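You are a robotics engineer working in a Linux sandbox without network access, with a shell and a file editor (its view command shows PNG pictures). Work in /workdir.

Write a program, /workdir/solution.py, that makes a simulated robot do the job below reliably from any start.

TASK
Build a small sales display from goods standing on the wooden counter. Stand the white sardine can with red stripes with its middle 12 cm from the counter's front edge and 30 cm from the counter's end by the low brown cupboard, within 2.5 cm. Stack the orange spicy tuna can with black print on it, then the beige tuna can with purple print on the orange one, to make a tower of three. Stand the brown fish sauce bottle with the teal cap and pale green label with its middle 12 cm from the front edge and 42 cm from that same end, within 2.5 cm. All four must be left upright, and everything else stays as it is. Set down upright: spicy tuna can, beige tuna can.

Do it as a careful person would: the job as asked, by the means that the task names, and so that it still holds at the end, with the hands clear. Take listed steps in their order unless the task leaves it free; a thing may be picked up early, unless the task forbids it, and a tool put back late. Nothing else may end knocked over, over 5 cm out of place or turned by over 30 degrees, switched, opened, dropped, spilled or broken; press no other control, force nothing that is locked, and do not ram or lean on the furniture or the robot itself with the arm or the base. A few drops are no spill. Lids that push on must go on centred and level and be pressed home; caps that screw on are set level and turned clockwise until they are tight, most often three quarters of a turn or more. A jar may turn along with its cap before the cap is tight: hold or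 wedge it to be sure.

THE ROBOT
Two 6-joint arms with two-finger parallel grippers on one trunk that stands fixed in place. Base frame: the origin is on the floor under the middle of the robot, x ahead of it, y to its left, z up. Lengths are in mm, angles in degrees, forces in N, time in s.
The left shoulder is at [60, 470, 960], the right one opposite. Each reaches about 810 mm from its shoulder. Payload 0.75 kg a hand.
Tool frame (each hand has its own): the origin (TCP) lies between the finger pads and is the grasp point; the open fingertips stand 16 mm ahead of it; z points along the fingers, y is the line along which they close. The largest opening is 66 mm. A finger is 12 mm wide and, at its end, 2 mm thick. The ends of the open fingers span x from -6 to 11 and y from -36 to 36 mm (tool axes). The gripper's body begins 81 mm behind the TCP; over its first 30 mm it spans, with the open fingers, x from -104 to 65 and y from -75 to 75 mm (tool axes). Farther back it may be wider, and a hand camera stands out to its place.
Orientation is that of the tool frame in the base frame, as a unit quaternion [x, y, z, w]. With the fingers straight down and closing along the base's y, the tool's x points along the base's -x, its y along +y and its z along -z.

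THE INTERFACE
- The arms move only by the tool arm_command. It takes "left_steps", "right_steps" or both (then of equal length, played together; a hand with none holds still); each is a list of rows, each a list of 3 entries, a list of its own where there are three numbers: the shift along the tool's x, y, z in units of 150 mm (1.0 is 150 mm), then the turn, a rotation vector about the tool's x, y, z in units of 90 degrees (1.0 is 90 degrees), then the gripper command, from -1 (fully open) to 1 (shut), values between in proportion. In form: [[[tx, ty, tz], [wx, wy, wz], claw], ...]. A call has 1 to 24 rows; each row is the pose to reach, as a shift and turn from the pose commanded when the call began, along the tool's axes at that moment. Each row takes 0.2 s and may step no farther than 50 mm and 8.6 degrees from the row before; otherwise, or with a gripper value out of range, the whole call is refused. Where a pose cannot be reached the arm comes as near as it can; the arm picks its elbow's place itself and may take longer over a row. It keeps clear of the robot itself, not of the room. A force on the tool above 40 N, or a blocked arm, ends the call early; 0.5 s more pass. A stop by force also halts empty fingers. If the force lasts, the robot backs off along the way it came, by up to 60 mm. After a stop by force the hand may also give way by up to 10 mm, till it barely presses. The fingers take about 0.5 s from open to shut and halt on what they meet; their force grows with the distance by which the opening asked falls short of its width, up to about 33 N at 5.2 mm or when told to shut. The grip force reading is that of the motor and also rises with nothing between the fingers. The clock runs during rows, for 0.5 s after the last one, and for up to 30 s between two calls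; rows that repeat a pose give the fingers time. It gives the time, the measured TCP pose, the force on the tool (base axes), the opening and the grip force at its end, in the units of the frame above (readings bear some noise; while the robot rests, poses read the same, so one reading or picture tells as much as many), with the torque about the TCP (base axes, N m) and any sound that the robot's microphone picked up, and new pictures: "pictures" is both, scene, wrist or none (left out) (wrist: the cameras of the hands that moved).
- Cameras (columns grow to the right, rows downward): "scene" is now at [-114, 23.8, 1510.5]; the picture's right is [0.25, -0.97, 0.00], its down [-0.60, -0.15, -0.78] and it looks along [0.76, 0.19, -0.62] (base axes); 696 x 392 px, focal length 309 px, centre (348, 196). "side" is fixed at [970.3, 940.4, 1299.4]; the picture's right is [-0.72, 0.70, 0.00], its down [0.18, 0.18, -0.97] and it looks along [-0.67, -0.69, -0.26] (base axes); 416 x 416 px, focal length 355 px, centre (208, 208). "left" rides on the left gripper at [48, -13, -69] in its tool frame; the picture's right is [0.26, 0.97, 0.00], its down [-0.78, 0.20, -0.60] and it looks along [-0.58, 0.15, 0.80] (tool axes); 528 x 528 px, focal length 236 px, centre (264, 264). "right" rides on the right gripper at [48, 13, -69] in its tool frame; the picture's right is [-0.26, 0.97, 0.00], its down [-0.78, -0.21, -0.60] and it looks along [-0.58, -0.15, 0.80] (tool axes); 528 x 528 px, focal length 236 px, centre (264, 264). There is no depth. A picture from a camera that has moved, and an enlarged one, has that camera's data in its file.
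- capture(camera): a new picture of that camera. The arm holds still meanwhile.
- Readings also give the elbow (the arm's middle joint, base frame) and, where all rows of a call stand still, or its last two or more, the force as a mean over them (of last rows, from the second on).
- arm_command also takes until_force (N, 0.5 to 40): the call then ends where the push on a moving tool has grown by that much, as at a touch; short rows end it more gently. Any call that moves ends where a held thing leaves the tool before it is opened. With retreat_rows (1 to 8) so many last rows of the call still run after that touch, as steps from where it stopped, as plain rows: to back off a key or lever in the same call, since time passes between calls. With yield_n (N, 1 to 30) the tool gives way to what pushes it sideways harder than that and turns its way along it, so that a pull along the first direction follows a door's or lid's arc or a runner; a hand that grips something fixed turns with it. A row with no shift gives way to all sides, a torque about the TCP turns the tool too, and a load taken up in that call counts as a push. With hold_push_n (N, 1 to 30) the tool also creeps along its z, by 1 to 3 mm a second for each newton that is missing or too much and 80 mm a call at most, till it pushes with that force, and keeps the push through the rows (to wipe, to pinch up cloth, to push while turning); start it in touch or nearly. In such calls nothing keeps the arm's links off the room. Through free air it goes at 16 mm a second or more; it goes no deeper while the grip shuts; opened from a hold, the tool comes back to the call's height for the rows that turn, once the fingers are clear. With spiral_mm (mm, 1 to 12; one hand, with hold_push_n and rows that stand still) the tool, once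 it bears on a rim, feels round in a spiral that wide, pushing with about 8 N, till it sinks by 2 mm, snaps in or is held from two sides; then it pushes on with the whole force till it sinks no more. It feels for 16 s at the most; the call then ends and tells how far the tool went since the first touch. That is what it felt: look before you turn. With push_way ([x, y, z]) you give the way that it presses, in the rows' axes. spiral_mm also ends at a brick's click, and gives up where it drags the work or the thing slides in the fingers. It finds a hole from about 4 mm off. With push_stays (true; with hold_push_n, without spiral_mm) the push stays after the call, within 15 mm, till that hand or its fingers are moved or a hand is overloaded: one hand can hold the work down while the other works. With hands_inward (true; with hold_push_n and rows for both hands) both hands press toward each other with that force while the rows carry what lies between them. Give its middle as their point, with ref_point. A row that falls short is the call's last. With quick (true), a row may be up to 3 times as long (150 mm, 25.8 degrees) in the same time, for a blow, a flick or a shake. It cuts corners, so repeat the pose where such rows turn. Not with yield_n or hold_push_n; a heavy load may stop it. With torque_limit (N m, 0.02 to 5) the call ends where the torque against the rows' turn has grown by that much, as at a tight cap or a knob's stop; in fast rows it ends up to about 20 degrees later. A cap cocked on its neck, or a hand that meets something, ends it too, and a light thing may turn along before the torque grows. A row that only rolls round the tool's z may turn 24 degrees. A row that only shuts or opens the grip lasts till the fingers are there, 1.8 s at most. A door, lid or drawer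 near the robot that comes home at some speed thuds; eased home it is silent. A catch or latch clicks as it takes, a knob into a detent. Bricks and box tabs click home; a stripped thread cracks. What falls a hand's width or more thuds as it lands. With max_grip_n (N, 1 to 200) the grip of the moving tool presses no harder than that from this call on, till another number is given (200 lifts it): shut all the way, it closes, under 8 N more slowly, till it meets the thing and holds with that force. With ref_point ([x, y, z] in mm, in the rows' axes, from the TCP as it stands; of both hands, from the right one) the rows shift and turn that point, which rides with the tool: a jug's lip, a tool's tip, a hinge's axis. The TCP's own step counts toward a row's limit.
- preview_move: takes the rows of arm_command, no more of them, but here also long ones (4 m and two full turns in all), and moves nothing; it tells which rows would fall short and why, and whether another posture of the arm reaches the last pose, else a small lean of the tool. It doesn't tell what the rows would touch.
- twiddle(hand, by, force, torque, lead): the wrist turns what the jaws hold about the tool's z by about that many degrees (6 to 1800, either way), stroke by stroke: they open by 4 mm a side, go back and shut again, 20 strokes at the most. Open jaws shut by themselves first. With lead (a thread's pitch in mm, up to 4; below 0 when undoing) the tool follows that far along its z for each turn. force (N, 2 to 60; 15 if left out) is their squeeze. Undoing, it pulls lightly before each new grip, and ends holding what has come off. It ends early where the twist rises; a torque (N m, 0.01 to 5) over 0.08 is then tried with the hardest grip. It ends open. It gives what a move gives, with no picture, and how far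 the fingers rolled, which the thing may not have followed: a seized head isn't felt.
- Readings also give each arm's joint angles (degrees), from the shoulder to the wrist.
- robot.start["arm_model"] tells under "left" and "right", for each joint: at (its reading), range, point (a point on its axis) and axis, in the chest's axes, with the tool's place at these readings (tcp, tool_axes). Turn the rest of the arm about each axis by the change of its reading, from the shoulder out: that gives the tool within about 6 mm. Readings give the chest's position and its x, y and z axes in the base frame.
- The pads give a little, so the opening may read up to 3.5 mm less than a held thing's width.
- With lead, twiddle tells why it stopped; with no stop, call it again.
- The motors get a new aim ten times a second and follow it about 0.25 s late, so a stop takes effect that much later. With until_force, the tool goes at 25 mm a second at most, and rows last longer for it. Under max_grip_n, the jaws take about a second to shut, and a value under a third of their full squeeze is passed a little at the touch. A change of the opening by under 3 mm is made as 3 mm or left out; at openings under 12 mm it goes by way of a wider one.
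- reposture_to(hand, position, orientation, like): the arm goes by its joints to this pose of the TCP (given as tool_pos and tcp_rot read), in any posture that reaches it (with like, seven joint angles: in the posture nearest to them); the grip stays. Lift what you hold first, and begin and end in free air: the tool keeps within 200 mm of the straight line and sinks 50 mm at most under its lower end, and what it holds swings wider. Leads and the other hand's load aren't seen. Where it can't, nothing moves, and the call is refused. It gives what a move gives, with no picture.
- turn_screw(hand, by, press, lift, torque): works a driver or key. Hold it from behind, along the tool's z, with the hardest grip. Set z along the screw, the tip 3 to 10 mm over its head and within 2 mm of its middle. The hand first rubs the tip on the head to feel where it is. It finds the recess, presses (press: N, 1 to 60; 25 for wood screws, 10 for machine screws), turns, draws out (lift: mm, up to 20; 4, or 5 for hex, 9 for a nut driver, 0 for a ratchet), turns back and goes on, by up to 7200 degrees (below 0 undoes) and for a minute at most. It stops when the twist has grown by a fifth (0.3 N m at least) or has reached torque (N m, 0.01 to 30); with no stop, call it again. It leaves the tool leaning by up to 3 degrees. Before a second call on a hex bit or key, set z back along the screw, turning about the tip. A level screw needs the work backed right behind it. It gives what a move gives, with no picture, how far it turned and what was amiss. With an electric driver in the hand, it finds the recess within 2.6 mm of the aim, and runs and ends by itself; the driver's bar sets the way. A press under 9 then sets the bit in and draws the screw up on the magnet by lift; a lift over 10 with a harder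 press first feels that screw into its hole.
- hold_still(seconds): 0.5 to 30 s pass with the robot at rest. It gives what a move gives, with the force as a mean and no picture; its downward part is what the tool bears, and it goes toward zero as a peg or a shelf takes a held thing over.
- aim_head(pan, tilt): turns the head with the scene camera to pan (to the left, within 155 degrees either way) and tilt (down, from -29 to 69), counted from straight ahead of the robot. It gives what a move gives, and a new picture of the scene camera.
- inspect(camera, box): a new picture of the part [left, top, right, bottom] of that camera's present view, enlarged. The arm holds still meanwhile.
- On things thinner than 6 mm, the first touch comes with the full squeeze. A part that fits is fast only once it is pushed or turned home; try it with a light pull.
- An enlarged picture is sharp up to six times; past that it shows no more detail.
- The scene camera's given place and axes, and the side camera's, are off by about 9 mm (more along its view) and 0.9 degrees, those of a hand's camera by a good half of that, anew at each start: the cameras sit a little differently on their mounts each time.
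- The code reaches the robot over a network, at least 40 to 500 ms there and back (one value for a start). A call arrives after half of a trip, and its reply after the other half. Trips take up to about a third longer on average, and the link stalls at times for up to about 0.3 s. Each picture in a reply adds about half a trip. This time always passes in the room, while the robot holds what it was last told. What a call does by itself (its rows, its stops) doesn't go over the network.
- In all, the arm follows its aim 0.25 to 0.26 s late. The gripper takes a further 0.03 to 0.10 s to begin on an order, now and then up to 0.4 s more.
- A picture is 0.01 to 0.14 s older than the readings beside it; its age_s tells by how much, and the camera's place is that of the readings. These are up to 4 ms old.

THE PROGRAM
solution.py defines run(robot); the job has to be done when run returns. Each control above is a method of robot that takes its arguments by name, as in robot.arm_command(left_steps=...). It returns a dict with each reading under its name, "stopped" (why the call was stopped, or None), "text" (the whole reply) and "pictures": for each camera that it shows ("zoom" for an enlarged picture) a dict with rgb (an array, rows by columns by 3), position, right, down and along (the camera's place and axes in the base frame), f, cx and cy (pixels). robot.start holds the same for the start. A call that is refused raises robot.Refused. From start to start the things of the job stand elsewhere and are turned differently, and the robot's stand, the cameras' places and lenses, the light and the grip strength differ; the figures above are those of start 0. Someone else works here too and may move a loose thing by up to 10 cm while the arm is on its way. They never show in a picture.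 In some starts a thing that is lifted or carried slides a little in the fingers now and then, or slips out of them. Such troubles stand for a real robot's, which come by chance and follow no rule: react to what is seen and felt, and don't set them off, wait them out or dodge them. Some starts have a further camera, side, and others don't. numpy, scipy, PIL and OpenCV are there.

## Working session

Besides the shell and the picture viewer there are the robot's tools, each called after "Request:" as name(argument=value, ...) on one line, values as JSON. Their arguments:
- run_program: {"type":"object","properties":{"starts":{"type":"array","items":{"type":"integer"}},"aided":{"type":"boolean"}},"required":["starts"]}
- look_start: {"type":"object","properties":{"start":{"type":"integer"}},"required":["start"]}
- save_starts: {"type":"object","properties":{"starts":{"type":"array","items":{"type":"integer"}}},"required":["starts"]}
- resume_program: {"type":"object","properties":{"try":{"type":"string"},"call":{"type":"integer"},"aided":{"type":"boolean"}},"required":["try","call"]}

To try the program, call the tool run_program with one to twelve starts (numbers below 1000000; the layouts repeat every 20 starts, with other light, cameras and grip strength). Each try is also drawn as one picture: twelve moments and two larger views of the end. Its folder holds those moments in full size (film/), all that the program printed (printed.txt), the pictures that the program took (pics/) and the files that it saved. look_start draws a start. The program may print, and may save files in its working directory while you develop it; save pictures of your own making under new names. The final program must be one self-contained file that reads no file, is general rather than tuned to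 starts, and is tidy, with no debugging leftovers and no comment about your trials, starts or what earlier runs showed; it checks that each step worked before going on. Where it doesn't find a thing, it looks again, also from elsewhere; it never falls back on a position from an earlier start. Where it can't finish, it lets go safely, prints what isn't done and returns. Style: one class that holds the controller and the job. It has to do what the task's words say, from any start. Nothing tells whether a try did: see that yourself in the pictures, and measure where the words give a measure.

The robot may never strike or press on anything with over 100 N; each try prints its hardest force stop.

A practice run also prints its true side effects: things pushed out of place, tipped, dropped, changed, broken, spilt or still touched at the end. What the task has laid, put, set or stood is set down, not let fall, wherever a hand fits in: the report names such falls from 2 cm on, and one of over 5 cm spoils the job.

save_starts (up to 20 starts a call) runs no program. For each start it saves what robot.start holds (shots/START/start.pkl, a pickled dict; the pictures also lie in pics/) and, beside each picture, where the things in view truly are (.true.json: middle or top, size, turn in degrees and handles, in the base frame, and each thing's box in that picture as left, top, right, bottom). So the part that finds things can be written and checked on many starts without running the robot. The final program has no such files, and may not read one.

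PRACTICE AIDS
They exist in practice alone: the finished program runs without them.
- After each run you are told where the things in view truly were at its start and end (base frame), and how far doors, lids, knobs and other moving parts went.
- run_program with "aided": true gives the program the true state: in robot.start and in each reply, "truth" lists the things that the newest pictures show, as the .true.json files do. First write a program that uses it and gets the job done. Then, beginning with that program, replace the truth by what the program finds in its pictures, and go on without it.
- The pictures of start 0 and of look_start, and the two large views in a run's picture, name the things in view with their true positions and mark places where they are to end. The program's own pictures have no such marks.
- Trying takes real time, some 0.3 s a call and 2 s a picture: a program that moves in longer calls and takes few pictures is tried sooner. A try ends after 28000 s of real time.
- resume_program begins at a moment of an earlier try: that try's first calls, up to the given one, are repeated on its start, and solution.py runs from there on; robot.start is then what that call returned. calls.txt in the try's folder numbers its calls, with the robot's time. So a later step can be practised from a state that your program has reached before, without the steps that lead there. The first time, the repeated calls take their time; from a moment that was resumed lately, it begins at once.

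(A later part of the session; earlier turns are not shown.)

Request:
run_program(starts=[0,1,2,3,4,5,6,7,8,9])

```text
start 0: the program ran to its end; ended at 228 s after 165 calls; force stops 0; side effects: none; picture: runs/008_start0/film.png
truly, at the start (base frame, mm): sardine can middle [588.0, 199.0, 888.0], turned -134.0 degrees; counter front top [505.0, -319.0, 845.0], turned -90.0 degrees; spicy tuna can middle [460.0, 222.0, 889.0], turned -88.0 degrees; tuna can middle [578.0, -66.0, 889.0], turned -64.0 degrees; fish sauce bottle middle [532.0, -252.0, 930.0], turned -107.0 degrees; fish sauce cap middle [532.0, -252.0, 1011.0], turned -107.0 degrees
truly, at the end (base frame, mm): sardine can middle [502.0, 48.0, 888.0], turned -133.0 degrees; counter front top [505.0, -319.0, 845.0], turned -90.0 degrees; spicy tuna can middle [501.0, 49.0, 975.0], turned -99.0 degrees; tuna can middle [498.0, 48.0, 1063.0], turned -56.0 degrees; fish sauce bottle middle [495.0, -63.0, 930.0], turned -91.0 degrees; fish sauce cap middle [495.0, -63.0, 1011.0], turned -91.0 degrees; refill bottle cap middle [700.0, -225.0, 1033.0], turned -90.0 degrees
truly, parts that move: top counter drawer slides from 0 (shut) to 475 (open) mm: 0 at the start, 0 to 0 on the way, 0 at the end; ink pad lid turns from 0 (shut) to 180 (open) degrees: 180 at the start, 180 to 180 on the way, 180 at the end; second counter drawer slides from 0 (shut) to 475 (open) mm: 0 at the start, 0 to 0 on the way, 0 at the end

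start 1: the program ran to its end; ended at 373 s after 184 calls; force stops 0; side effects: none; picture: runs/008_start1/film.png
truly, at the start (base frame, mm): sardine can middle [485.0, 122.0, 888.0], turned 88.0 degrees; counter front top [455.0, -319.0, 845.0], turned -90.0 degrees; spicy tuna can middle [376.0, 153.0, 889.0], turned 99.0 degrees; tuna can middle [505.0, -152.0, 889.0], turned 170.0 degrees; fish sauce bottle middle [405.0, -221.0, 930.0], turned -128.0 degrees; fish sauce cap middle [405.0, -221.0, 1011.0], turned -128.0 degrees; refill bottle cap middle [650.0, -225.0, 1033.0], turned -90.0 degrees; credit slip pad middle [655.0, 120.0, 849.0], turned -93.0 degrees; coin middle [625.0, -10.0, 846.0], turned -90.0 degrees; empty refill bottle middle [650.0, -225.0, 942.0], turned -90.0 degrees
truly, at the end (base frame, mm): sardine can middle [446.0, 53.0, 888.0], turned 73.0 degrees; counter front top [455.0, -319.0, 845.0], turned -90.0 degrees; spicy tuna can middle [448.0, 55.0, 975.0], turned 95.0 degrees; tuna can middle [505.0, -152.0, 889.0], turned 170.0 degrees; fish sauce bottle middle [405.0, -221.0, 930.0], turned -128.0 degrees; fish sauce cap middle [405.0, -221.0, 1011.0], turned -128.0 degrees; refill bottle cap middle [650.0, -225.0, 1033.0], turned -90.0 degrees; empty refill bottle middle [650.0, -225.0, 942.0], turned -90.0 degrees
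truly, parts that move: top counter drawer slides from 0 (shut) to 475 (open) mm: 0 at the start, 0 to 0 on the way, 0 at the end; second counter drawer slides from 0 (shut) to 475 (open) mm: 0 at the start, 0 to 0 on the way, 0 at the end

start 2: the program ran to its end; ended at 341 s after 174 calls; force stops 0; side effects: none; picture: runs/008_start2/film.png
truly, at the start (base frame, mm): sardine can middle [487.0, 185.0, 888.0], turned -138.0 degrees; counter front top [405.0, -269.0, 845.0], turned -90.0 degrees; spicy tuna can middle [364.0, 214.0, 889.0], turned 63.0 degrees; tuna can middle [460.0, -140.0, 889.0], turned 118.0 degrees; fish sauce bottle middle [352.0, -163.0, 930.0], turned 7.0 degrees; fish sauce cap middle [352.0, -163.0, 1011.0], turned 7.0 degrees; refill bottle cap middle [600.0, -175.0, 1033.0], turned -90.0 degrees; empty refill bottle middle [600.0, -175.0, 942.0], turned -90.0 degrees; credit slip pad middle [605.0, 170.0, 849.0], turned -93.0 degrees; coin middle [575.0, 40.0, 846.0], turned -90.0 degrees; credit slip middle [600.0, -78.0, 846.0], its own corners [[535.0, -114.0, 845.0], [662.0, -118.0, 845.0], [665.0, -42.0, 845.0], [538.0, -38.0, 845.0]], 100% lying open; calculator middle [630.0, 320.0, 855.0], turned -86.0 degrees; coin middle [630.0, 0.0, 846.0], turned -40.0 degrees; top counter drawer middle [539.0, 138.0, 731.0], slid to 0.0 (shut 0.0, open 475.0)
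truly, at the end (base frame, mm): sardine can middle [396.0, 97.0, 888.0], turned -122.0 degrees; counter front top [405.0, -269.0, 845.0], turned -90.0 degrees; spicy tuna can middle [396.0, 99.0, 975.0], turned 56.0 degrees; tuna can middle [460.0, -140.0, 889.0], turned 118.0 degrees; fish sauce bottle middle [352.0, -163.0, 930.0], turned 7.0 degrees; fish sauce cap middle [352.0, -163.0, 1011.0], turned 7.0 degrees; refill bottle cap middle [600.0, -175.0, 1033.0], turned -90.0 degrees; empty refill bottle middle [600.0, -175.0, 942.0], turned -90.0 degrees; soy sauce cap middle [580.0, -715.0, 1033.0], turned -160.0 degrees; calculator middle [630.0, 320.0, 855.0], turned -86.0 degrees
truly, parts that move: top counter drawer slides from 0 (shut) to 475 (open) mm: 0 at the start, 0 to 0 on the way, 0 at the end; kitchen scale tare button slides from 0 (shut) to 2 (open) mm: -0 at the start, -0 to -0 on the way, -0 at the end; second counter drawer slides from 0 (shut) to 475 (open) mm: 0 at the start, 0 to 0 on the way, 0 at the end

start 3: the program ran to its end; ended at 248 s after 153 calls; force stops 0; side effects: none; picture: runs/008_start3/film.png
truly, at the start (base frame, mm): sardine can middle [488.0, 136.0, 888.0], turned 133.0 degrees; counter front top [455.0, -369.0, 845.0], turned -90.0 degrees; spicy tuna can middle [374.0, 175.0, 889.0], turned -122.0 degrees; tuna can middle [466.0, -126.0, 889.0], turned 131.0 degrees; fish sauce bottle middle [542.0, -255.0, 930.0], turned -173.0 degrees; fish sauce cap middle [542.0, -255.0, 1011.0], turned -173.0 degrees; refill bottle cap middle [650.0, -275.0, 1033.0], turned -90.0 degrees; coin middle [625.0, -60.0, 846.0], turned -90.0 degrees
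truly, at the end (base frame, mm): sardine can middle [449.0, 1.0, 888.0], turned 109.0 degrees; counter front top [455.0, -369.0, 845.0], turned -90.0 degrees; spicy tuna can middle [447.0, 3.0, 975.0], turned -127.0 degrees; tuna can middle [447.0, 0.0, 1063.0], turned 142.0 degrees; fish sauce bottle middle [454.0, -121.0, 930.0], turned -155.0 degrees; fish sauce cap middle [454.0, -121.0, 1011.0], turned -155.0 degrees; refill bottle cap middle [650.0, -275.0, 1033.0], turned -90.0 degrees; empty refill bottle middle [650.0, -275.0, 942.0], turned -90.0 degrees
truly, parts that move: top counter drawer slides from 0 (shut) to 475 (open) mm: 0 at the start, 0 to 0 on the way, 0 at the end; ink pad lid turns from 0 (shut) to 180 (open) degrees: 180 at the start, 180 to 180 on the way, 180 at the end; second counter drawer slides from 0 (shut) to 475 (open) mm: 0 at the start, 0 to 0 on the way, 0 at the end

start 4: the program ran to its end; ended at 327 s after 184 calls; force stops 0; side effects: none; picture: runs/008_start4/film.png
truly, at the start (base frame, mm): sardine can middle [527.0, 214.0, 888.0], turned 108.0 degrees; counter front top [455.0, -269.0, 845.0], turned -90.0 degrees; spicy tuna can middle [420.0, 235.0, 889.0], turned -16.0 degrees; tuna can middle [505.0, -168.0, 889.0], turned 157.0 degrees; fish sauce bottle middle [407.0, -207.0, 930.0], turned 79.0 degrees; fish sauce cap middle [407.0, -207.0, 1011.0], turned 79.0 degrees; refill bottle cap middle [650.0, -175.0, 1033.0], turned -90.0 degrees; coin middle [625.0, 40.0, 846.0], turned -90.0 degrees; credit slip pad middle [655.0, 170.0, 849.0], turned -93.0 degrees; empty refill bottle middle [650.0, -175.0, 942.0], turned -90.0 degrees; credit slip middle [650.0, -78.0,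 846.0], its own corners [[585.0, -114.0, 845.0], [712.0, -118.0, 845.0], [715.0, -42.0, 845.0], [588.0, -38.0, 845.0]], 100% lying open
truly, at the end (base frame, mm): sardine can middle [450.0, 103.0, 888.0], turned 124.0 degrees; counter front top [455.0, -269.0, 845.0], turned -90.0 degrees; spicy tuna can middle [450.0, 104.0, 975.0], turned -31.0 degrees; tuna can middle [505.0, -168.0, 889.0], turned 157.0 degrees; fish sauce bottle middle [407.0, -207.0, 930.0], turned 79.0 degrees; fish sauce cap middle [407.0, -207.0, 1011.0], turned 79.0 degrees; refill bottle cap middle [650.0, -175.0, 1033.0], turned -90.0 degrees; empty refill bottle middle [650.0, -175.0, 942.0], turned -90.0 degrees
truly, parts that move: kitchen scale tare button slides from 0 (shut) to 2 (open) mm: -0 at the start, -0 to -0 on the way, -0 at the end; top counter drawer slides from 0 (shut) to 475 (open) mm: 0 at the start, 0 to 0 on the way, 0 at the end; ink pad lid turns from 0 (shut) to 180 (open) degrees: 180 at the start, 180 to 180 on the way, 180 at the end; second counter drawer slides from 0 (shut) to 475 (open) mm: 0 at the start, 0 to 0 on the way, 0 at the end

start 5: the program ran to its end; ended at 243 s after 168 calls; force stops 0; side effects: sauce tipped; picture: runs/008_start5/film.png
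truly, at the start (base frame, mm): sardine can middle [497.0, 197.0, 888.0], turned -53.0 degrees; counter front top [405.0, -319.0, 845.0], turned -90.0 degrees; spicy tuna can middle [371.0, 207.0, 889.0], turned 79.0 degrees; tuna can middle [476.0, -104.0, 889.0], turned 35.0 degrees; fish sauce bottle middle [336.0, -257.0, 930.0], turned -53.0 degrees; fish sauce cap middle [336.0, -257.0, 1011.0], turned -53.0 degrees; refill bottle cap middle [600.0, -225.0, 1033.0], turned -90.0 degrees; empty refill bottle middle [600.0, -225.0, 942.0], turned -90.0 degrees; coin middle [575.0, -10.0, 846.0], turned -90.0 degrees; credit slip middle [600.0, -128.0, 846.0], its own corners [[535.0, -164.0, 845.0], [662.0, -168.0, 845.0], [665.0, -92.0, 845.0], [538.0, -88.0, 845.0]], 100% lying open; credit slip pad middle [605.0, 120.0, 849.0], turned -93.0 degrees; coin middle [630.0, -50.0, 846.0], turned -40.0 degrees
truly, at the end (base frame, mm): sardine can middle [401.0, 51.0, 888.0], turned -59.0 degrees; counter front top [405.0, -319.0, 845.0], turned -90.0 degrees; spicy tuna can middle [401.0, 52.0, 975.0], turned 71.0 degrees; tuna can middle [400.0, 52.0, 1063.0], turned 64.0 degrees; fish sauce bottle middle [439.0, 0.0, 872.0], turned -35.0 degrees; fish sauce cap middle [486.0, 66.0, 872.0], turned -35.0 degrees; empty refill bottle middle [600.0, -225.0, 942.0], turned -90.0 degrees; refill bottle cap middle [600.0, -225.0, 1033.0], turned -90.0 degrees; credit slip middle [600.0, -128.0, 846.0], its own corners [[535.0, -164.0, 845.0], [662.0, -168.0, 845.0], [665.0, -92.0, 845.0], [538.0, -88.0, 845.0]], 100% lying open; coin middle [575.0, -10.0, 846.0], turned -90.0 degrees; coin middle [630.0, -50.0, 846.0], turned -40.0 degrees; top counter drawer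 middle [539.0, 88.0, 731.0], slid to 0.0 (shut 0.0, open 475.0); coin middle [680.0, 5.0, 846.0], turned 10.0 degrees; credit slip pad middle [605.0, 120.0, 849.0], turned -93.0 degrees; rice scoop middle [670.0, -340.0, 866.0], turned 2.0 degrees; funnel middle [760.0, -180.0, 907.0], turned -70.0 degrees
truly, parts that move: kitchen scale tare button slides from 0 (shut) to 2 (open) mm: -0 at the start, -0 to -0 on the way, -0 at the end; top counter drawer slides from 0 (shut) to 475 (open) mm: 0 at the start, 0 to 0 on the way, 0 at the end; ink pad lid turns from 0 (shut) to 180 (open) degrees: 180 at the start, 180 to 180 on the way, 180 at the end; second counter drawer slides from 0 (shut) to 475 (open) mm: 0 at the start, 0 to 0 on the way, 0 at the end; left counter cupboard door turns from 0 (shut) to 108 (open) degrees: 0 at the start, 0 to 0 on the way, 0 at the end

start 6: the program ran to its end; ended at 230 s after 144 calls; force stops 0; side effects: none; picture: runs/008_start6/film.png
truly, at the start (base frame, mm): sardine can middle [471.0, 231.0, 888.0], turned 40.0 degrees; counter front top [405.0, -319.0, 845.0], turned -90.0 degrees; spicy tuna can middle [361.0, 192.0, 889.0], turned 6.0 degrees; tuna can middle [447.0, -141.0, 889.0], turned 84.0 degrees; fish sauce bottle middle [462.0, -242.0, 930.0], turned 42.0 degrees; fish sauce cap middle [462.0, -242.0, 1011.0], turned 42.0 degrees; refill bottle cap middle [600.0, -225.0, 1033.0], turned -90.0 degrees; coin middle [575.0, -10.0, 846.0], turned -90.0 degrees; credit slip pad middle [605.0, 120.0, 849.0], turned -93.0 degrees; empty refill bottle middle [600.0, -225.0, 942.0], turned -90.0 degrees; credit slip middle [600.0, -128.0, 846.0], its own corners [[535.0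, -164.0, 845.0], [662.0, -168.0, 845.0], [665.0, -92.0, 845.0], [538.0, -88.0, 845.0]], 100% lying open; calculator middle [630.0, 270.0, 855.0], turned -86.0 degrees; coin middle [630.0, -50.0, 846.0], turned -40.0 degrees; top counter drawer middle [539.0, 88.0, 731.0], slid to 0.0 (shut 0.0, open 475.0)
truly, at the end (base frame, mm): sardine can middle [398.0, 50.0, 888.0], turned 19.0 degrees; counter front top [405.0, -319.0, 845.0], turned -90.0 degrees; spicy tuna can middle [396.0, 51.0, 975.0], turned -5.0 degrees; tuna can middle [397.0, 52.0, 1063.0], turned 145.0 degrees; fish sauce bottle middle [400.0, -80.0, 930.0], turned 64.0 degrees; fish sauce cap middle [400.0, -80.0, 1011.0], turned 64.0 degrees; refill bottle cap middle [600.0, -225.0, 1033.0], turned -90.0 degrees; empty refill bottle middle [600.0, -225.0, 942.0], turned -90.0 degrees; credit slip middle [600.0, -128.0, 846.0], its own corners [[535.0, -164.0, 845.0], [662.0, -168.0, 845.0], [665.0, -92.0, 845.0], [538.0, -88.0, 845.0]], 100% lying open; coin middle [575.0, -10.0, 846.0], turned -90.0 degrees; coin middle [630.0, -50.0, 846.0], turned -40.0 degrees; rice scoop middle [670.0, -340.0, 866.0], turned 2.0 degrees; coin middle [680.0, 5.0, 846.0], turned 10.0 degrees; funnel middle [760.0, -180.0, 907.0], turned -70.0 degrees; calculator middle [630.0, 270.0, 855.0], turned -86.0 degrees; credit slip pad middle [605.0, 120.0, 849.0], turned -93.0 degrees
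truly, parts that move: top counter drawer slides from 0 (shut) to 475 (open) mm: 0 at the start, 0 to 0 on the way, 0 at the end; kitchen scale tare button slides from 0 (shut) to 2 (open) mm: -0 at the start, -0 to -0 on the way, -0 at the end; ink pad lid turns from 0 (shut) to 180 (open) degrees: 180 at the start, 180 to 180 on the way, 180 at the end; second counter drawer slides from 0 (shut) to 475 (open) mm: 0 at the start, 0 to 0 on the way, 0 at the end

start 7: the program ran to its end; ended at 99 s after 63 calls; force stops 0; side effects: hot can tipped; hot can on the floor; hot can was dropped, not set down; picture: runs/008_start7/film.png
truly, at the start (base frame, mm): sardine can middle [506.0, 207.0, 888.0], turned 0.0 degrees; counter front top [455.0, -269.0, 845.0], turned -90.0 degrees; spicy tuna can middle [383.0, 208.0, 889.0], turned 54.0 degrees; tuna can middle [503.0, -219.0, 889.0], turned -87.0 degrees; fish sauce bottle middle [410.0, -149.0, 930.0], turned 14.0 degrees; fish sauce cap middle [410.0, -149.0, 1011.0], turned 14.0 degrees; refill bottle cap middle [650.0, -175.0, 1033.0], turned -90.0 degrees; empty refill bottle middle [650.0, -175.0, 942.0], turned -90.0 degrees; coin middle [625.0, 40.0, 846.0], turned -90.0 degrees; credit slip pad middle [655.0, 170.0, 849.0], turned -93.0 degrees; credit slip middle [650.0, -78.0, 846.0], its own corners [[585.0, -114.0, 845.0], [712.0, -118.0, 845.0], [715.0, -42.0, 845.0], [588.0, -38.0, 845.0]], 100% lying open
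truly, at the end (base frame, mm): sardine can middle [454.0, 109.0, 888.0], turned 36.0 degrees; counter front top [455.0, -269.0, 845.0], turned -90.0 degrees; spicy tuna can middle [-21.0, 298.0, 27.0], turned 88.0 degrees; tuna can middle [503.0, -219.0, 889.0], turned -87.0 degrees; fish sauce bottle middle [410.0, -149.0, 930.0], turned 14.0 degrees; fish sauce cap middle [410.0, -149.0, 1011.0], turned 14.0 degrees; refill bottle cap middle [650.0, -175.0, 1033.0], turned -90.0 degrees; empty refill bottle middle [650.0, -175.0, 942.0], turned -90.0 degrees; kitchen scale tare button middle [619.0, -505.0, 864.0], slid to -0.0 (shut 0.0, open 2.0)
truly, parts that move: kitchen scale tare button slides from 0 (shut) to 2 (open) mm: -0 at the start, -0 to -0 on the way, -0 at the end; top counter drawer slides from 0 (shut) to 475 (open) mm: 0 at the start, 0 to 0 on the way, 0 at the end; ink pad lid turns from 0 (shut) to 180 (open) degrees: 180 at the start, 180 to 180 on the way, 180 at the end; second counter drawer slides from 0 (shut) to 475 (open) mm: 0 at the start, 0 to 0 on the way, 0 at the end

start 8: the program ran to its end; ended at 286 s after 158 calls; force stops 0; side effects: none; picture: runs/008_start8/film.png
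truly, at the start (base frame, mm): sardine can middle [506.0, 157.0, 888.0], turned 106.0 degrees; counter front top [455.0, -319.0, 845.0], turned -90.0 degrees; spicy tuna can middle [397.0, 152.0, 889.0], turned -18.0 degrees; tuna can middle [531.0, -68.0, 889.0], turned -98.0 degrees; fish sauce bottle middle [501.0, -255.0, 930.0], turned 160.0 degrees; fish sauce cap middle [501.0, -255.0, 1011.0], turned 160.0 degrees; refill bottle cap middle [650.0, -225.0, 1033.0], turned -90.0 degrees; empty refill bottle middle [650.0, -225.0, 942.0], turned -90.0 degrees; coin middle [625.0, -10.0, 846.0], turned -90.0 degrees
truly, at the end (base frame, mm): sardine can middle [458.0, 47.0, 888.0], turned 118.0 degrees; counter front top [455.0, -319.0, 845.0], turned -90.0 degrees; spicy tuna can middle [458.0, 47.0, 975.0], turned -19.0 degrees; tuna can middle [460.0, 47.0, 1063.0], turned -88.0 degrees; fish sauce bottle middle [439.0, -68.0, 930.0], turned 179.0 degrees; refill bottle cap middle [650.0, -225.0, 1033.0], turned -90.0 degrees; fish sauce cap middle [439.0, -68.0, 1011.0], turned 179.0 degrees; empty refill bottle middle [650.0, -225.0, 942.0], turned -90.0 degrees
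truly, parts that move: top counter drawer slides from 0 (shut) to 475 (open) mm: 0 at the start, 0 to 0 on the way, 0 at the end; second counter drawer slides from 0 (shut) to 475 (open) mm: 0 at the start, 0 to 0 on the way, 0 at the end

start 9: the program ran to its end; ended at 390 s after 205 calls; force stops 0; side effects: none; picture: runs/008_start9/film.png
truly, at the start (base frame, mm): sardine can middle [520.0, 165.0, 888.0], turned -114.0 degrees; counter front top [455.0, -319.0, 845.0], turned -90.0 degrees; spicy tuna can middle [405.0, 188.0, 889.0], turned -2.0 degrees; tuna can middle [510.0, -185.0, 889.0], turned 79.0 degrees; fish sauce bottle middle [413.0, -205.0, 930.0], turned -79.0 degrees; fish sauce cap middle [413.0, -205.0, 1011.0], turned -79.0 degrees; refill bottle cap middle [650.0, -225.0, 1033.0], turned -90.0 degrees; empty refill bottle middle [650.0, -225.0, 942.0], turned -90.0 degrees; credit slip pad middle [655.0, 120.0, 849.0], turned -93.0 degrees; coin middle [625.0, -10.0, 846.0], turned -90.0 degrees
truly, at the end (base frame, mm): sardine can middle [454.0, 49.0, 888.0], turned 29.0 degrees; counter front top [455.0, -319.0, 845.0], turned -90.0 degrees; spicy tuna can middle [455.0, 50.0, 975.0], turned -7.0 degrees; tuna can middle [510.0, -185.0, 889.0], turned 79.0 degrees; fish sauce bottle middle [413.0, -205.0, 930.0], turned -79.0 degrees; fish sauce cap middle [413.0, -205.0, 1011.0], turned -79.0 degrees; refill bottle cap middle [650.0, -225.0, 1033.0], turned -90.0 degrees; empty refill bottle middle [650.0, -225.0, 942.0], turned -90.0 degrees
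truly, parts that move: top counter drawer slides from 0 (shut) to 475 (open) mm: 0 at the start, 0 to 0 on the way, 0 at the end; ink pad lid turns from 0 (shut) to 180 (open) degrees: 180 at the start, 180 to 180 on the way, 180 at the end; second counter drawer slides from 0 (shut) to 475 (open) mm: 0 at the start, 0 to 0 on the way, 0 at the end
```

```bash
cd /workdir/runs; for s in 1 2 4 9; do echo == $s; grep -n -v -E ' (head|lower|stack|mount) ' 008_start$s/out.txt | awk '/beige tuna can/{f=1} f' | head -14 | cut -c1-170; done
```

```text
== 1
51:140 #84 transfer beige tuna can right 20.1 pitch 40 swing 75 0
52:147 #86 watch spicy tuna can 0.65 [459.4  50.5 920.3] [-1.5 -3.4]
53:154 #88 look right beige tuna can 150.0 0.78 miss [ 21.5  15.5 173.1] axis [2. 2.] False [ 22.3 -22.1]
58:163 #94 state spicy [119.7 293.9  86. ] sardi [117.5 297.    0. ] fish  [ 76.7 572.2   0. ] beige [177.6 503.2   0. ]
59:163 #94 transfer beige tuna can right 20.1 pitch 40 swing 75 0
60:170 #96 watch spicy tuna can 0.67 [451.7  57.9 922.9] [-0.5 -3. ]
61:176 #98 look right beige tuna can 150.0 0.78 miss [ 24.2  14.6 173.2] axis [2. 2.] False [ 21.3 -21.9]
66:186 #104 state spicy [119.7 293.9  86. ] sardi [117.6 297.    0. ] fish  [ 76.7 572.2   0. ] beige [177.7 503.2   0. ]
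67:186 #104 transfer beige tuna can right 20.1 pitch 40 swing 75 0
68:193 #106 watch spicy tuna can 0.65 [451.1  59.  923.6] [-0.1 -4. ]
69:199 #108 look right beige tuna can 150.0 0.8 miss [ 19.3  14.4 171.9] axis [2.  1.9] False [ 22.5 -22.6]
74:209 #114 state spicy [119.7 293.8  86. ] sardi [118.1 297.    0. ] fish  [ 76.7 572.2   0. ] beige [177.7 503.2   0. ]
75:209 #114 transfer beige tuna can right 20.1 pitch 40 swing 75 0
76:216 #116 watch spicy tuna can 0.65 [452.8  57.1 922.8] [-1.7 -2.5]
== 2
48:126 #74 transfer beige tuna can right 16.6 pitch 40 swing 60 0
49:132 #76 watch spicy tuna can 0.57 [397.   99.6 926.1] [ 1.4 -1.3]
50:138 #78 look right beige tuna can 150.0 0.74 miss [ 32.7  12.9 169.1] axis [-1.2  2.9] False [ 25.  -27.6]
55:147 #84 state spicy [116.7 300.   86. ] fish  [ 73.1 563.    0. ] sardi [117.1 301.7   0. ] beige [181.9 540.    0. ]
56:147 #84 transfer beige tuna can right 16.6 pitch 40 swing 60 0
57:153 #86 watch spicy tuna can 0.55 [397.6  99.3 925.8] [ 1.1 -0.8]
58:159 #88 look right beige tuna can 150.0 0.75 miss [ 37.6  16.  170.5] axis [-1.2  3. ] False [ 25.2 -27.7]
63:168 #94 state spicy [116.7 300.   86. ] fish  [ 73.1 563.    0. ] sardi [117.  301.7   0. ] beige [181.9 540.    0. ]
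64:168 #94 transfer beige tuna can right 16.6 pitch 40 swing 60 0
65:174 #96 watch spicy tuna can 0.59 [397.8  99.  925.7] [ 0.9 -0.8]
66:181 #98 look right beige tuna can 150.0 0.74 miss [ 35.4  13.5 171.6] axis [-1.   2.9] False [ 25.6 -27.8]
71:189 #104 state spicy [116.7 300.   86. ] fish  [ 73.1 562.9   0. ] sardi [117.1 301.7   0. ] beige [181.9 540.    0. ]
72:189 #104 transfer beige tuna can right 16.6 pitch 40 swing 60 0
73:196 #106 watch spicy tuna can 0.59 [396.8 100.1 926.2] [ 1.7 -1.4]
== 4
59:145 #94 transfer beige tuna can right 24.9 pitch 35 swing 75 0
60:150 #96 watch spicy tuna can 0.62 [451.7 104.2 933.2] [ 1.4 -0.3]
61:156 #98 look right beige tuna can 150.0 0.72 miss [ 16.9   2.5 162.4] axis [3.2 1.1] False [ 22.8 -24.8]
66:165 #104 state spicy [122.4 301.5  86. ] fish  [ 78.2 612.6   0. ] sardi [122.7 301.1   0. ] beige [176.2 573.6   0. ]
67:165 #104 transfer beige tuna can right 24.9 pitch 35 swing 75 0
68:170 #106 watch spicy tuna can 0.65 [451.8 104.  933. ] [ 1.5 -0.3]
69:176 #108 look right beige tuna can 150.0 0.72 miss [ 19.    4.6 165.1] axis [3.3 1.2] False [ 23.1 -25.3]
74:185 #114 state spicy [122.4 301.5  86. ] fish  [ 78.2 612.6   0. ] sardi [122.7 301.1   0. ] beige [176.2 573.6   0. ]
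75:185 #114 transfer beige tuna can right 24.9 pitch 35 swing 75 0
76:190 #116 watch spicy tuna can 0.62 [451.8 103.7 933.4] [ 1.2 -0. ]
77:196 #118 look right beige tuna can 150.0 0.73 miss [ 18.6   3.5 165.4] axis [3.  1.2] False [ 22.6 -24.6]
82:205 #124 state spicy [122.3 301.5  86. ] fish  [ 78.2 612.6   0. ] sardi [122.8 301.1   0. ] beige [176.3 573.6   0. ]
83:205 #124 transfer beige tuna can right 25.0 pitch 35 swing 75 0
84:210 #126 watch spicy tuna can 0.62 [451.4 103.9 933.2] [ 1.3 -0. ]
== 9
72:196 #115 transfer beige tuna can right 22.9 pitch 45 swing 75 0
73:202 #117 watch spicy tuna can 0.63 [460.3  50.6 939.3] [3.2 0.7]
74:209 #119 look right beige tuna can 150.0 0.63 miss [ 17.2   1.1 182.5] axis [-3.7 -0. ] False [ 23.5 -24.5]
79:218 #125 state spicy [124.7 299.1  86. ] fish  [ 83.3 552.8   0. ] sardi [124.  299.9   0. ] beige [180.1 532.7   0. ]
80:218 #125 transfer beige tuna can right 22.9 pitch 45 swing 75 0
81:224 #127 watch spicy tuna can 0.64 [460.9  48.7 939. ] [2.2 2.8]
82:230 #129 look right beige tuna can 150.0 0.66 miss [ 16.5  -4.6 180. ] axis [-3.7 -0.1] False [ 23.9 -26. ]
87:240 #135 state spicy [124.5 299.1  86. ] fish  [ 83.3 552.8   0. ] sardi [124.  299.8   0. ] beige [180.1 532.7   0. ]
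88:240 #135 transfer beige tuna can right 22.9 pitch 45 swing 75 0
89:246 #137 watch spicy tuna can 0.65 [460.3  50.7 939.2] [3.  0.7]
90:252 #139 look right beige tuna can 150.0 0.64 miss [ 16.5  -3.  180.5] axis [-3.6 -0.2] False [ 23.9 -26.4]
95:261 #145 state spicy [124.5 299.1  86. ] fish  [ 83.3 552.8   0. ] sardi [124.  299.9   0. ] beige [180.  532.7   0. ]
96:261 #145 transfer beige tuna can right 23.0 pitch 45 swing 75 0
97:267 #147 watch spicy tuna can 0.64 [460.5  50.  939. ] [2.8 1.4]
```

```bash
cd /workdir/runs; for s in 7 5; do echo == $s; grep -v -E ' (mount) ' 008_start$s/out.txt | tail -42 | cut -c1-170; done; grep -H -E ' (load|lifted) ' 008_start*/out.txt | cut -c1-130
```

```text
== 7
17 #12 transfer sardine can left 12.0 pitch 62 swing -15 30
24 #14 look left sardine can 150.0 0.7 miss [-15.8 -20.6 180.7] axis [-1.8  0.1] True [-5.3 10.3]
27 #16 look left sardine can 80.0 0.67 miss [ 4.7  0.9 76. ] axis [-0.9  0.9] False [-2.1  0.2]
30 #19 look left sardine can 38.0 0.67 miss [ 1.9  1.3 32.5] axis [-0.5  0.4] False [-1.3 -0.5]
32 #21 look left sardine can 0.0 0.75 miss [ 2.4 -1.5 -2.5] axis [-1.8  1.4] False [ 0.2 -1.8]
34 #22 grip 53.3 25.4
36 #23 lifted [-0.5  0.2 21. ] None
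36 #24 load 0.68 grip 53.2 moved [ 1.1  1.8 -0.1] [-0.1  0.6  0. ] 53.3
41 #26 load 0.62 grip 52.9 moved [ 0.9 -0.9 -1. ] [-2.8  1.2  1.5] 53.3
44 #28 lower [-0.5  0.2 -4. ] [-6.1, 8.1, -0.2] None
46 #29 lower [ -0.1   0.3 -11.6] [-6.3, 8.4, -1.0] None
47 #30 lower [ -0.1  -0.1 -15.4] [-12.0, 14.9, 0.6] None
48 #31 lower [  1.6  -0.5 -15.9] [-11.0, 13.1, 5.7] None
48 #31 done True 53.3
57 #36 head fish sauce bottle 0.68 [ 403.1 -132.1  845.8] True [-59.3  30. ]
57 #37 head spicy tuna can 0.78 [380.5 228.1 843.7] True [ 31.5 -21.1]
57 #38 head sardine can 0.72 [451.  127.4 845.9] True [-5.9 13.6]
57 #39 head beige tuna can 0.75 [ 498.4 -203.6  845.2] True [15.4 -1.5]
57 #39 state fish  [ 81.4 556.7   0. ] spicy [ 54.3 196.2   0. ] sardi [127.  297.3   0. ] beige [176.7 629.    0. ]
57 #39 transfer spicy tuna can left 0.0 pitch 50 swing -3 -2
64 #41 watch sardine can 0.73 [455.8 116.  851.9] [-2.3 -0.9]
67 #43 look left spicy tuna can 150.0 0.71 miss [  4.2  -3.4 177.7] axis [1.  1.7] True [ 26.9 -19.2]
70 #45 look left spicy tuna can 80.0 0.63 miss [ 3.1  7.7 79.6] axis [0.8 2.7] True [ 29.9 -21.3]
72 #47 look left spicy tuna can 38.0 0.69 miss [ 0.1  0.6 30.1] axis [-0.4  2.3] True [ 31.4 -23.3]
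74 #49 look left spicy tuna can 0.0 0.66 miss [ 2.6  0.7 -1.8] axis [-2.1  2.4] True [ 30.7 -23.3]
77 #50 grip 52.8 25.5
79 #51 lifted [-0.5 -0.5 26.3] None
79 #52 load 0.74 grip 56.7 moved [ 0.3 -1.1  0.4] [-0.1  0.7  0. ] 52.8
82 #53 go left stopped in row 8 (left hand): the held thing left the tool; the commanded pose is now the measured one
82 #53 done False 0.0
97 #60 head fish sauce bottle 0.68 [ 403.3 -132.1  845.5] True [-60.5  30.1]
97 #61 head sardine can 0.75 [450.7 127.2 846.3] True [-5.9 13.6]
97 #62 head beige tuna can 0.74 [ 498.8 -203.8  844.5] True [15.3 -1.9]
97 #63 state fish  [ 81.3 556.6   0. ] sardi [127.  297.4   0. ] beige [176.5 629.    0. ]
Traceback (most recent call last):
  File "solution.py", line 1053, in run
    DisplayBuilder(r).build()
    ~~~~~~~~~~~~~~~~~~~~~~~^^
  File "solution.py", line 1027, in build
    raise RuntimeError(f"the {name} is not to be seen")
RuntimeError: the spicy tuna can is not to be seen

== 5
163 #111 grip 53.3 24.5
165 #112 lifted [-0.6 -0.1 21.1] None
165 #113 load 0.78 grip 56.1 moved [-0.2 -0.9  0.5] [ 0.1 -0.  -0.1] 53.3
173 #116 load 0.71 grip 56.3 moved [-0.  -0.1  0.4] [ 1.4  0.4 -1.1] 53.3
177 #121 stack 0.69 0.63 miss [  2.7  -6.1 -24. ] lean [0.8 4.4] gap 21.9 [11.3, 17.5, 1.8]
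180 #123 stack 0.68 0.62 miss [ -0.1   2.1 -17.1] lean [0.3 0.1] gap 17.0 [17.5, 26.5, 8.9]
183 #126 stack 0.68 0.62 miss [ 1.8  0.4 -7.5] lean [ 0.9 -0.4] gap 7.0 [-10.5, -12.3, -4.4]
185 #128 stack 0.66 0.7 miss [-3.4  3.9  3.3] lean [ 1.7 -0.4] gap -4.1 [0.6, 0.1, 3.6]
188 #130 stack 0.71 0.63 miss [ -1.4  -1.3 -13.7] lean [ 1.3 -1.7] gap 12.7 [-4.7, -8.1, -12.1]
190 #132 stack 0.69 0.68 miss [0.9 0.5 4. ] lean [ 2.2 -0.8] gap -5.1 [3.4, 4.8, 7.1]
190 #132 done True 53.3
204 #138 head beige tuna can 0.62 [ 410.8   59.4 1002.9] True [7.  0.7]
204 #139 head spicy tuna can 0.73 [392.2  56.8 927. ] True [ 29.9 -16.4]
204 #140 head fish sauce bottle 0.66 [ 323.5 -251.5  845. ] True [-66.7  37. ]
204 #141 head sardine can 0.87 [386.   55.2 848.9] True [-8.1 16.7]
204 #141 state beige [124.6 296.2 174. ] spicy [121.2 297.   86. ] fish  [ 56.2 605.    0. ] sardi [121.5 297.8   0. ]
204 #141 transfer fish sauce bottle right 6.5 pitch 22 swing 29 -1
209 #143 look right fish sauce bottle 150.0 0.72 miss [ 30.9  11.1 162.9] axis [ 2.4 -0.9] True [-51.8  29. ]
212 #145 look right fish sauce bottle 80.0 0.69 miss [-2.7 -7.  80.2] axis [ 2.  -1.2] True [-50.8  29.2]
214 #147 look right fish sauce bottle 38.0 0.72 miss [-3.2 -1.1 36.6] axis [ 1.8 -1.1] True [-41.1  30.6]
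216 #149 look right fish sauce bottle 0.0 0.65 miss [ 1.3 -1.   0.2] axis [ 1.3 -1.9] False [-22.9  21.5]
219 #150 grip 51.1 24.6
220 #151 lifted [ 0.4 -0.6 28.8] None
220 #152 load 0.39 grip 73.1 moved [1.2 0.3 2. ] [-0.2  0.1  0.4] 51.1
225 #154 load 0.44 grip 66.1 moved [-1.8 -0.  -9.9] [-1.2  0.1  2.9] 51.1
232 #157 lower [-0.8  0.4 -8.7] [3.0, -21.3, 1.6] None
234 #158 lower [  0.3   0.  -16.3] [-8.9, -10.2, 0.5] None
235 #159 lower [  2.    1.8 -16.4] [-9.5, -9.6, 4.3] None
235 #159 done True 50.8
241 #164 head beige tuna can 0.62 [ 390.7   56.8 1017.8] True [6.6 1. ]
241 #165 head spicy tuna can 0.7 [393.2  56.9 931.5] True [ 28.8 -16. ]
241 #166 head fish sauce bottle 0.17 [393.1 -46.8 847.6] False [ 2.3 -3. ]
241 #167 head sardine can 0.87 [385.2  55.1 849.9] True [-9.1 17.1]
241 #168 state beige [121.7 296.8 174. ] spicy [126.  296.4  86. ] sardi [121.6 297.8   0. ]
Traceback (most recent call last):
  File "solution.py", line 1053, in run
    DisplayBuilder(r).build()
    ~~~~~~~~~~~~~~~~~~~~~~~^^
  File "solution.py", line 1027, in build
    raise RuntimeError(f"the {name} is not to be seen")
RuntimeError: the fish sauce bottle is not to be seen

008_start0/out.txt:37 #23 lifted [ 0.  -0.9 17.1] None
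008_start0/out.txt:37 #24 load 0.46 grip 51.0 moved [-5.7  0.8  1.1] [ 4.7 -0.7 -3.2] 53.0
008_start0/out.txt:41 #26 load 0.43 grip 51.1 moved [ 5.8 -1.5 -3.4] [ 0.1  0.8 -0.1] 53.0
008_start0/out.txt:73 #50 lifted [-0.5  0.3 18.7] None
008_start0/out.txt:73 #51 load 0.64 grip 53.5 moved [ 0.1  1.1 -0. ] [-1.1  0.1  1. ] 53.0
008_start0/out.txt:75 #53 load 0.58 grip 53.4 moved [-0.5 -0.2  0.4] [ 1.9  0.2 -1.7] 53.0
008_start0/out.txt:111 #79 lifted [-2.3  0.3 22.3] None
008_start0/out.txt:111 #80 load 0.73 grip 54.2 moved [ 1.4  0.1 -0.5] [-0.7  0.1  0.7] 53.1
008_start0/out.txt:118 #83 load 0.68 grip 60.6 moved [3.1 0.6 5.7] [ 1.8 -0.6 -1.6] 53.0
008_start0/out.txt:163 #116 lifted [-0.6 -0.6 16.3] None
008_start0/out.txt:163 #117 load 0.7 grip 53.7 moved [-1.2  0.3 -0.4] [-0.1 -0.2  0.1] 53.1
008_start0/out.txt:170 #120 load 0.69 grip 54.1 moved [0.3 0.1 0.3] [-0.2 -0.1  0.2] 53.1
008_start0/out.txt:208 #149 lifted [ 0.2 -0.4 22.4] None
008_start0/out.txt:208 #150 load 0.71 grip 68.3 moved [ 0.8 -0.2  0. ] [-0.1  0.2  0.2] 51.5
008_start0/out.txt:211 #152 load 0.66 grip 68.7 moved [0.3 0.4 0.2] [ 0.  -0.1 -0.1] 51.5
008_start1/out.txt:50 #28 lifted [-0.3 -1.2 11.1] None
008_start1/out.txt:50 #29 load 0.56 grip 51.5 moved [-1.5 -0.2 -1.5] [ 0.7 -0.2 -1.1] 52.8
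008_start1/out.txt:53 #31 load 0.75 grip 53.7 moved [ 1.7 -0.7  1.2] [-0.9  0.2  1.3] 52.8
008_start1/out.txt:104 #60 lifted [-0.8  1.6 25.1] None
008_start1/out.txt:104 #61 load 0.76 grip 53.2 moved [ 1.1  0.5 -0.9] [-0.1  0.1  0.1] 53.0
008_start1/out.txt:111 #63 load 0.71 grip 57.7 moved [2.7 0.2 3.6] [ 0.1  0.1 -0.1] 53.0
008_start2/out.txt:42 #23 lifted [-0.8 -0.9 19.9] None
008_start2/out.txt:42 #24 load 0.57 grip 45.0 moved [-2.2  1.8 -5.6] [-0.2 -0.9  0.1] 53.2
008_start2/out.txt:47 #26 load 0.64 grip 53.0 moved [ 4.  -0.3  6.8] [-1.8  1.4  1. ] 53.2
008_start2/out.txt:94 #54 lifted [-1.   0.5 27.1] None
008_start2/out.txt:94 #55 load 0.74 grip 56.5 moved [-0.1 -0.2  0.4] [-0.1 -0.3  0.1] 53.2
008_start2/out.txt:100 #57 load 0.73 grip 56.3 moved [-0.2  0.2 -0. ] [-0.1  0.1  0. ] 53.2
008_start3/out.txt:62 #38 lifted [-0.6  0.6 19.1] None
008_start3/out.txt:62 #39 load 0.51 grip 54.8 moved [-0.  -1.4 -0.2] [ 0.7 -0.2 -0.5] 53.0
008_start3/out.txt:67 #41 load 0.67 grip 56.6 moved [ 2.  -0.7  0.8] [-2.1  0.8  1.6] 53.0
008_start3/out.txt:113 #69 lifted [-0.7  0.3 25. ] None
008_start3/out.txt:113 #70 load 0.6 grip 51.1 moved [-3.8 -0.  -4.7] [ 1.6 -0.3 -1.2] 52.7
008_start3/out.txt:120 #73 load 0.65 grip 57.1 moved [ 4.2 -0.2  4. ] [-2.1  0.1  1.6] 52.7
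008_start3/out.txt:173 #105 lifted [-0.9 -1.3 21.5] None
008_start3/out.txt:173 #106 load 0.73 grip 53.8 moved [ 0.7 -0.6 -0.5] [-0.6 -0.2  0.5] 53.0
008_start3/out.txt:181 #109 load 0.67 grip 54.0 moved [-0.   0.   0.3] [ 1.1  0.4 -0.9] 53.0
008_start3/out.txt:223 #136 lifted [-1.9 -0.8 19.5] None
008_start3/out.txt:223 #137 load 0.56 grip 74.2 moved [ 1.2 -0.1 -0.7] [ 0.1 -0.1 -0.2] 51.3
008_start3/out.txt:227 #139 load 0.62 grip 73.7 moved [-0.9 -1.   0.9] [ 0.2  0.4 -0.4] 51.3
008_start4/out.txt:41 #24 lifted [-0.6  0.  22.2] None
008_start4/out.txt:41 #25 load 0.62 grip 54.9 moved [ 1.5  1.2 -2.1] [-0.6 -0.6  0.2] 53.5
008_start4/out.txt:45 #27 load 0.7 grip 56.9 moved [ 0.3 -0.1  2. ] [ 0.1  0.3 -0. ] 53.5
008_start4/out.txt:112 #71 lifted [ 0.7  2.1 25. ] None
008_start4/out.txt:112 #72 load 0.74 grip 56.2 moved [0.1 0.7 0.4] [-0.5  0.3  0.4] 53.5
008_start4/out.txt:118 #74 load 0.71 grip 56.7 moved [0.3 0.4 0.3] [-0.4 -0.2  0.4] 53.3
008_start5/out.txt:55 #38 lifted [-0.1  0.7 24.2] None
008_start5/out.txt:55 #39 load 0.59 grip 53.9 moved [ 0.3  2.  -0.3] [-1.3  0.2  1.1] 53.3
008_start5/out.txt:61 #41 load 0.62 grip 56.8 moved [1.  0.3 3. ] [ 1.6 -0.6 -1.4] 53.3
008_start5/out.txt:99 #66 lifted [-1.1  0.6 24.8] None
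008_start5/out.txt:99 #67 load 0.74 grip 58.3 moved [4.1 0.4 3.6] [-0.7  1.   0.6] 52.9
008_start5/out.txt:106 #70 load 0.7 grip 59.8 moved [ 3.  -0.3 -0.1] [ 3.3 -0.4 -2.6] 51.1
008_start5/out.txt:165 #112 lifted [-0.6 -0.1 21.1] None
008_start5/out.txt:165 #113 load 0.78 grip 56.1 moved [-0.2 -0.9  0.5] [ 0.1 -0.  -0.1] 53.3
008_start5/out.txt:173 #116 load 0.71 grip 56.3 moved [-0.  -0.1  0.4] [ 1.4  0.4 -1.1] 53.3
008_start5/out.txt:220 #151 lifted [ 0.4 -0.6 28.8] None
008_start5/out.txt:220 #152 load 0.39 grip 73.1 moved [1.2 0.3 2. ] [-0.2  0.1  0.4] 51.1
008_start5/out.txt:225 #154 load 0.44 grip 66.1 moved [-1.8 -0.  -9.9] [-1.2  0.1  2.9] 51.1
008_start6/out.txt:44 #26 lifted [-0.1  0.3 24.9] None
008_start6/out.txt:44 #27 load 0.7 grip 52.6 moved [ 0.  -0.2 -0. ] [-0.1  0.5  0. ] 53.3
008_start6/out.txt:48 #29 load 0.63 grip 52.2 moved [ 0.   0.2 -0.5] [ 0.3 -0.  -0.1] 53.3
008_start6/out.txt:88 #54 lifted [-0.2 -0.7 26.7] None
008_start6/out.txt:88 #55 load 0.77 grip 56.3 moved [ 2.1  1.1 -0.7] [-0.5 -0.   0.4] 52.9
008_start6/out.txt:94 #57 load 0.7 grip 56.4 moved [ 0.4 -0.1 -0.2] [-0.4  0.1  0.3] 52.9
008_start6/out.txt:147 #89 lifted [-0.3 -1.8 21. ] None
008_start6/out.txt:147 #90 load 0.51 grip 53.4 moved [ 0.7 -0.8 -5.5] [-0.1  0.4  0.1] 52.9
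008_start6/out.txt:157 #93 load 0.55 grip 53.5 moved [ 0.3 -1.3  0.1] [ 0.5  1.1 -0.3] 52.9
008_start6/out.txt:207 #127 lifted [-1.2 -1.6 24. ] None
008_start6/out.txt:207 #128 load 0.62 grip 71.1 moved [-1.   0.9 -2. ] [-0.2  0.2  0.6] 51.5
008_start6/out.txt:211 #130 load 0.66 grip 73.7 moved [2.4 0.3 0.9] [ 0.2  0.  -0.4] 51.5
008_start7/out.txt:36 #23 lifted [-0.5  0.2 21. ] None
008_start7/out.txt:36 #24 load 0.68 grip 53.2 moved [ 1.1  1.8 -0.1] [-0.1  0.6  0. ] 53.3
008_start7/out.txt:41 #26 load 0.62 grip 52.9 moved [ 0.9 -0.9 -1. ] [-2.8  1.2  1.5] 53.3
008_start7/out.txt:79 #51 lifted [-0.5 -0.5 26.3] None
008_start7/out.txt:79 #52 load 0.74 grip 56.7 moved [ 0.3 -1.1  0.4] [-0.1  0.7  0. ] 52.8
008_start8/out.txt:54 #28 lifted [ 0.4  1.1 22.7] None
008_start8/out.txt:54 #29 load 0.76 grip 52.6 moved [-0.5 -1.  -0. ] [ 0.  -0.1 -0. ] 53.3
008_start8/out.txt:59 #31 load 0.7 grip 53.1 moved [ 0.6 -0.1  0.2] [-0.6 -0.2  0.2] 53.3
008_start8/out.txt:112 #60 lifted [ 0.   0.4 24.9] None
008_start8/out.txt:112 #61 load 0.77 grip 57.3 moved [0.6 0.8 0.1] [ 0.4 -0.1 -0.3] 53.0
008_start8/out.txt:119 #63 load 0.69 grip 57.6 moved [ 0.2 -0.2  0.2] [-0.2 -0.2  0.2] 53.0
008_start8/out.txt:186 #101 lifted [ 0.1 -0.3 18.3] None
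008_start8/out.txt:186 #102 load 0.72 grip 56.9 moved [-0.1  0.6 -0.5] [ 0.4 -0.3 -0.4] 53.0
008_start8/out.txt:194 #105 load 0.68 grip 57.1 moved [ 0.2 -0.2  0.1] [-0.2  0.2  0.2] 53.0
008_start8/out.txt:258 #142 lifted [-1.7 -0.5 22.4] None
008_start8/out.txt:258 #143 load 0.64 grip 72.5 moved [-0.6 -1.   0. ] [ 0.2  0.1 -0.5] 51.5
008_start8/out.txt:262 #145 load 0.66 grip 71.9 moved [-0.9 -0.2  0.6] [ 0.3  0.3 -0.6] 51.5
008_start9/out.txt:41 #24 lifted [ 0.5  0.  18.8] None
008_start9/out.txt:41 #25 load 0.6 grip 58.2 moved [ 0.9 -0.2  1.6] [ 0.1  0.  -0. ] 53.4
008_start9/out.txt:45 #27 load 0.59 grip 93.4 moved [-14.6   0.1  38.8] [23.4 -0.  -2.5] 53.1
008_start9/out.txt:120 #63 lifted [-1.9 -1.5 17.5] None
008_start9/out.txt:120 #64 load 0.63 grip 53.7 moved [-1.5  0.2 -1. ] [ 1.6  0.4 -1.3] 53.1
008_start9/out.txt:122 #66 load 0.76 grip 54.2 moved [ 0.2 -0.2  0.5] [-0.9 -0.5  0.7] 53.1
008_start9/out.txt:167 #94 lifted [ 0.5 -0.2 23.7] None
008_start9/out.txt:167 #95 load 0.57 grip 52.1 moved [ 0.5  0.4 -2.3] [ 1.2 -0.6 -0.9] 53.1
008_start9/out.txt:172 #97 load 0.71 grip 54.4 moved [0.7 0.6 2.4] [-0.9  0.6  0.7] 53.1
```

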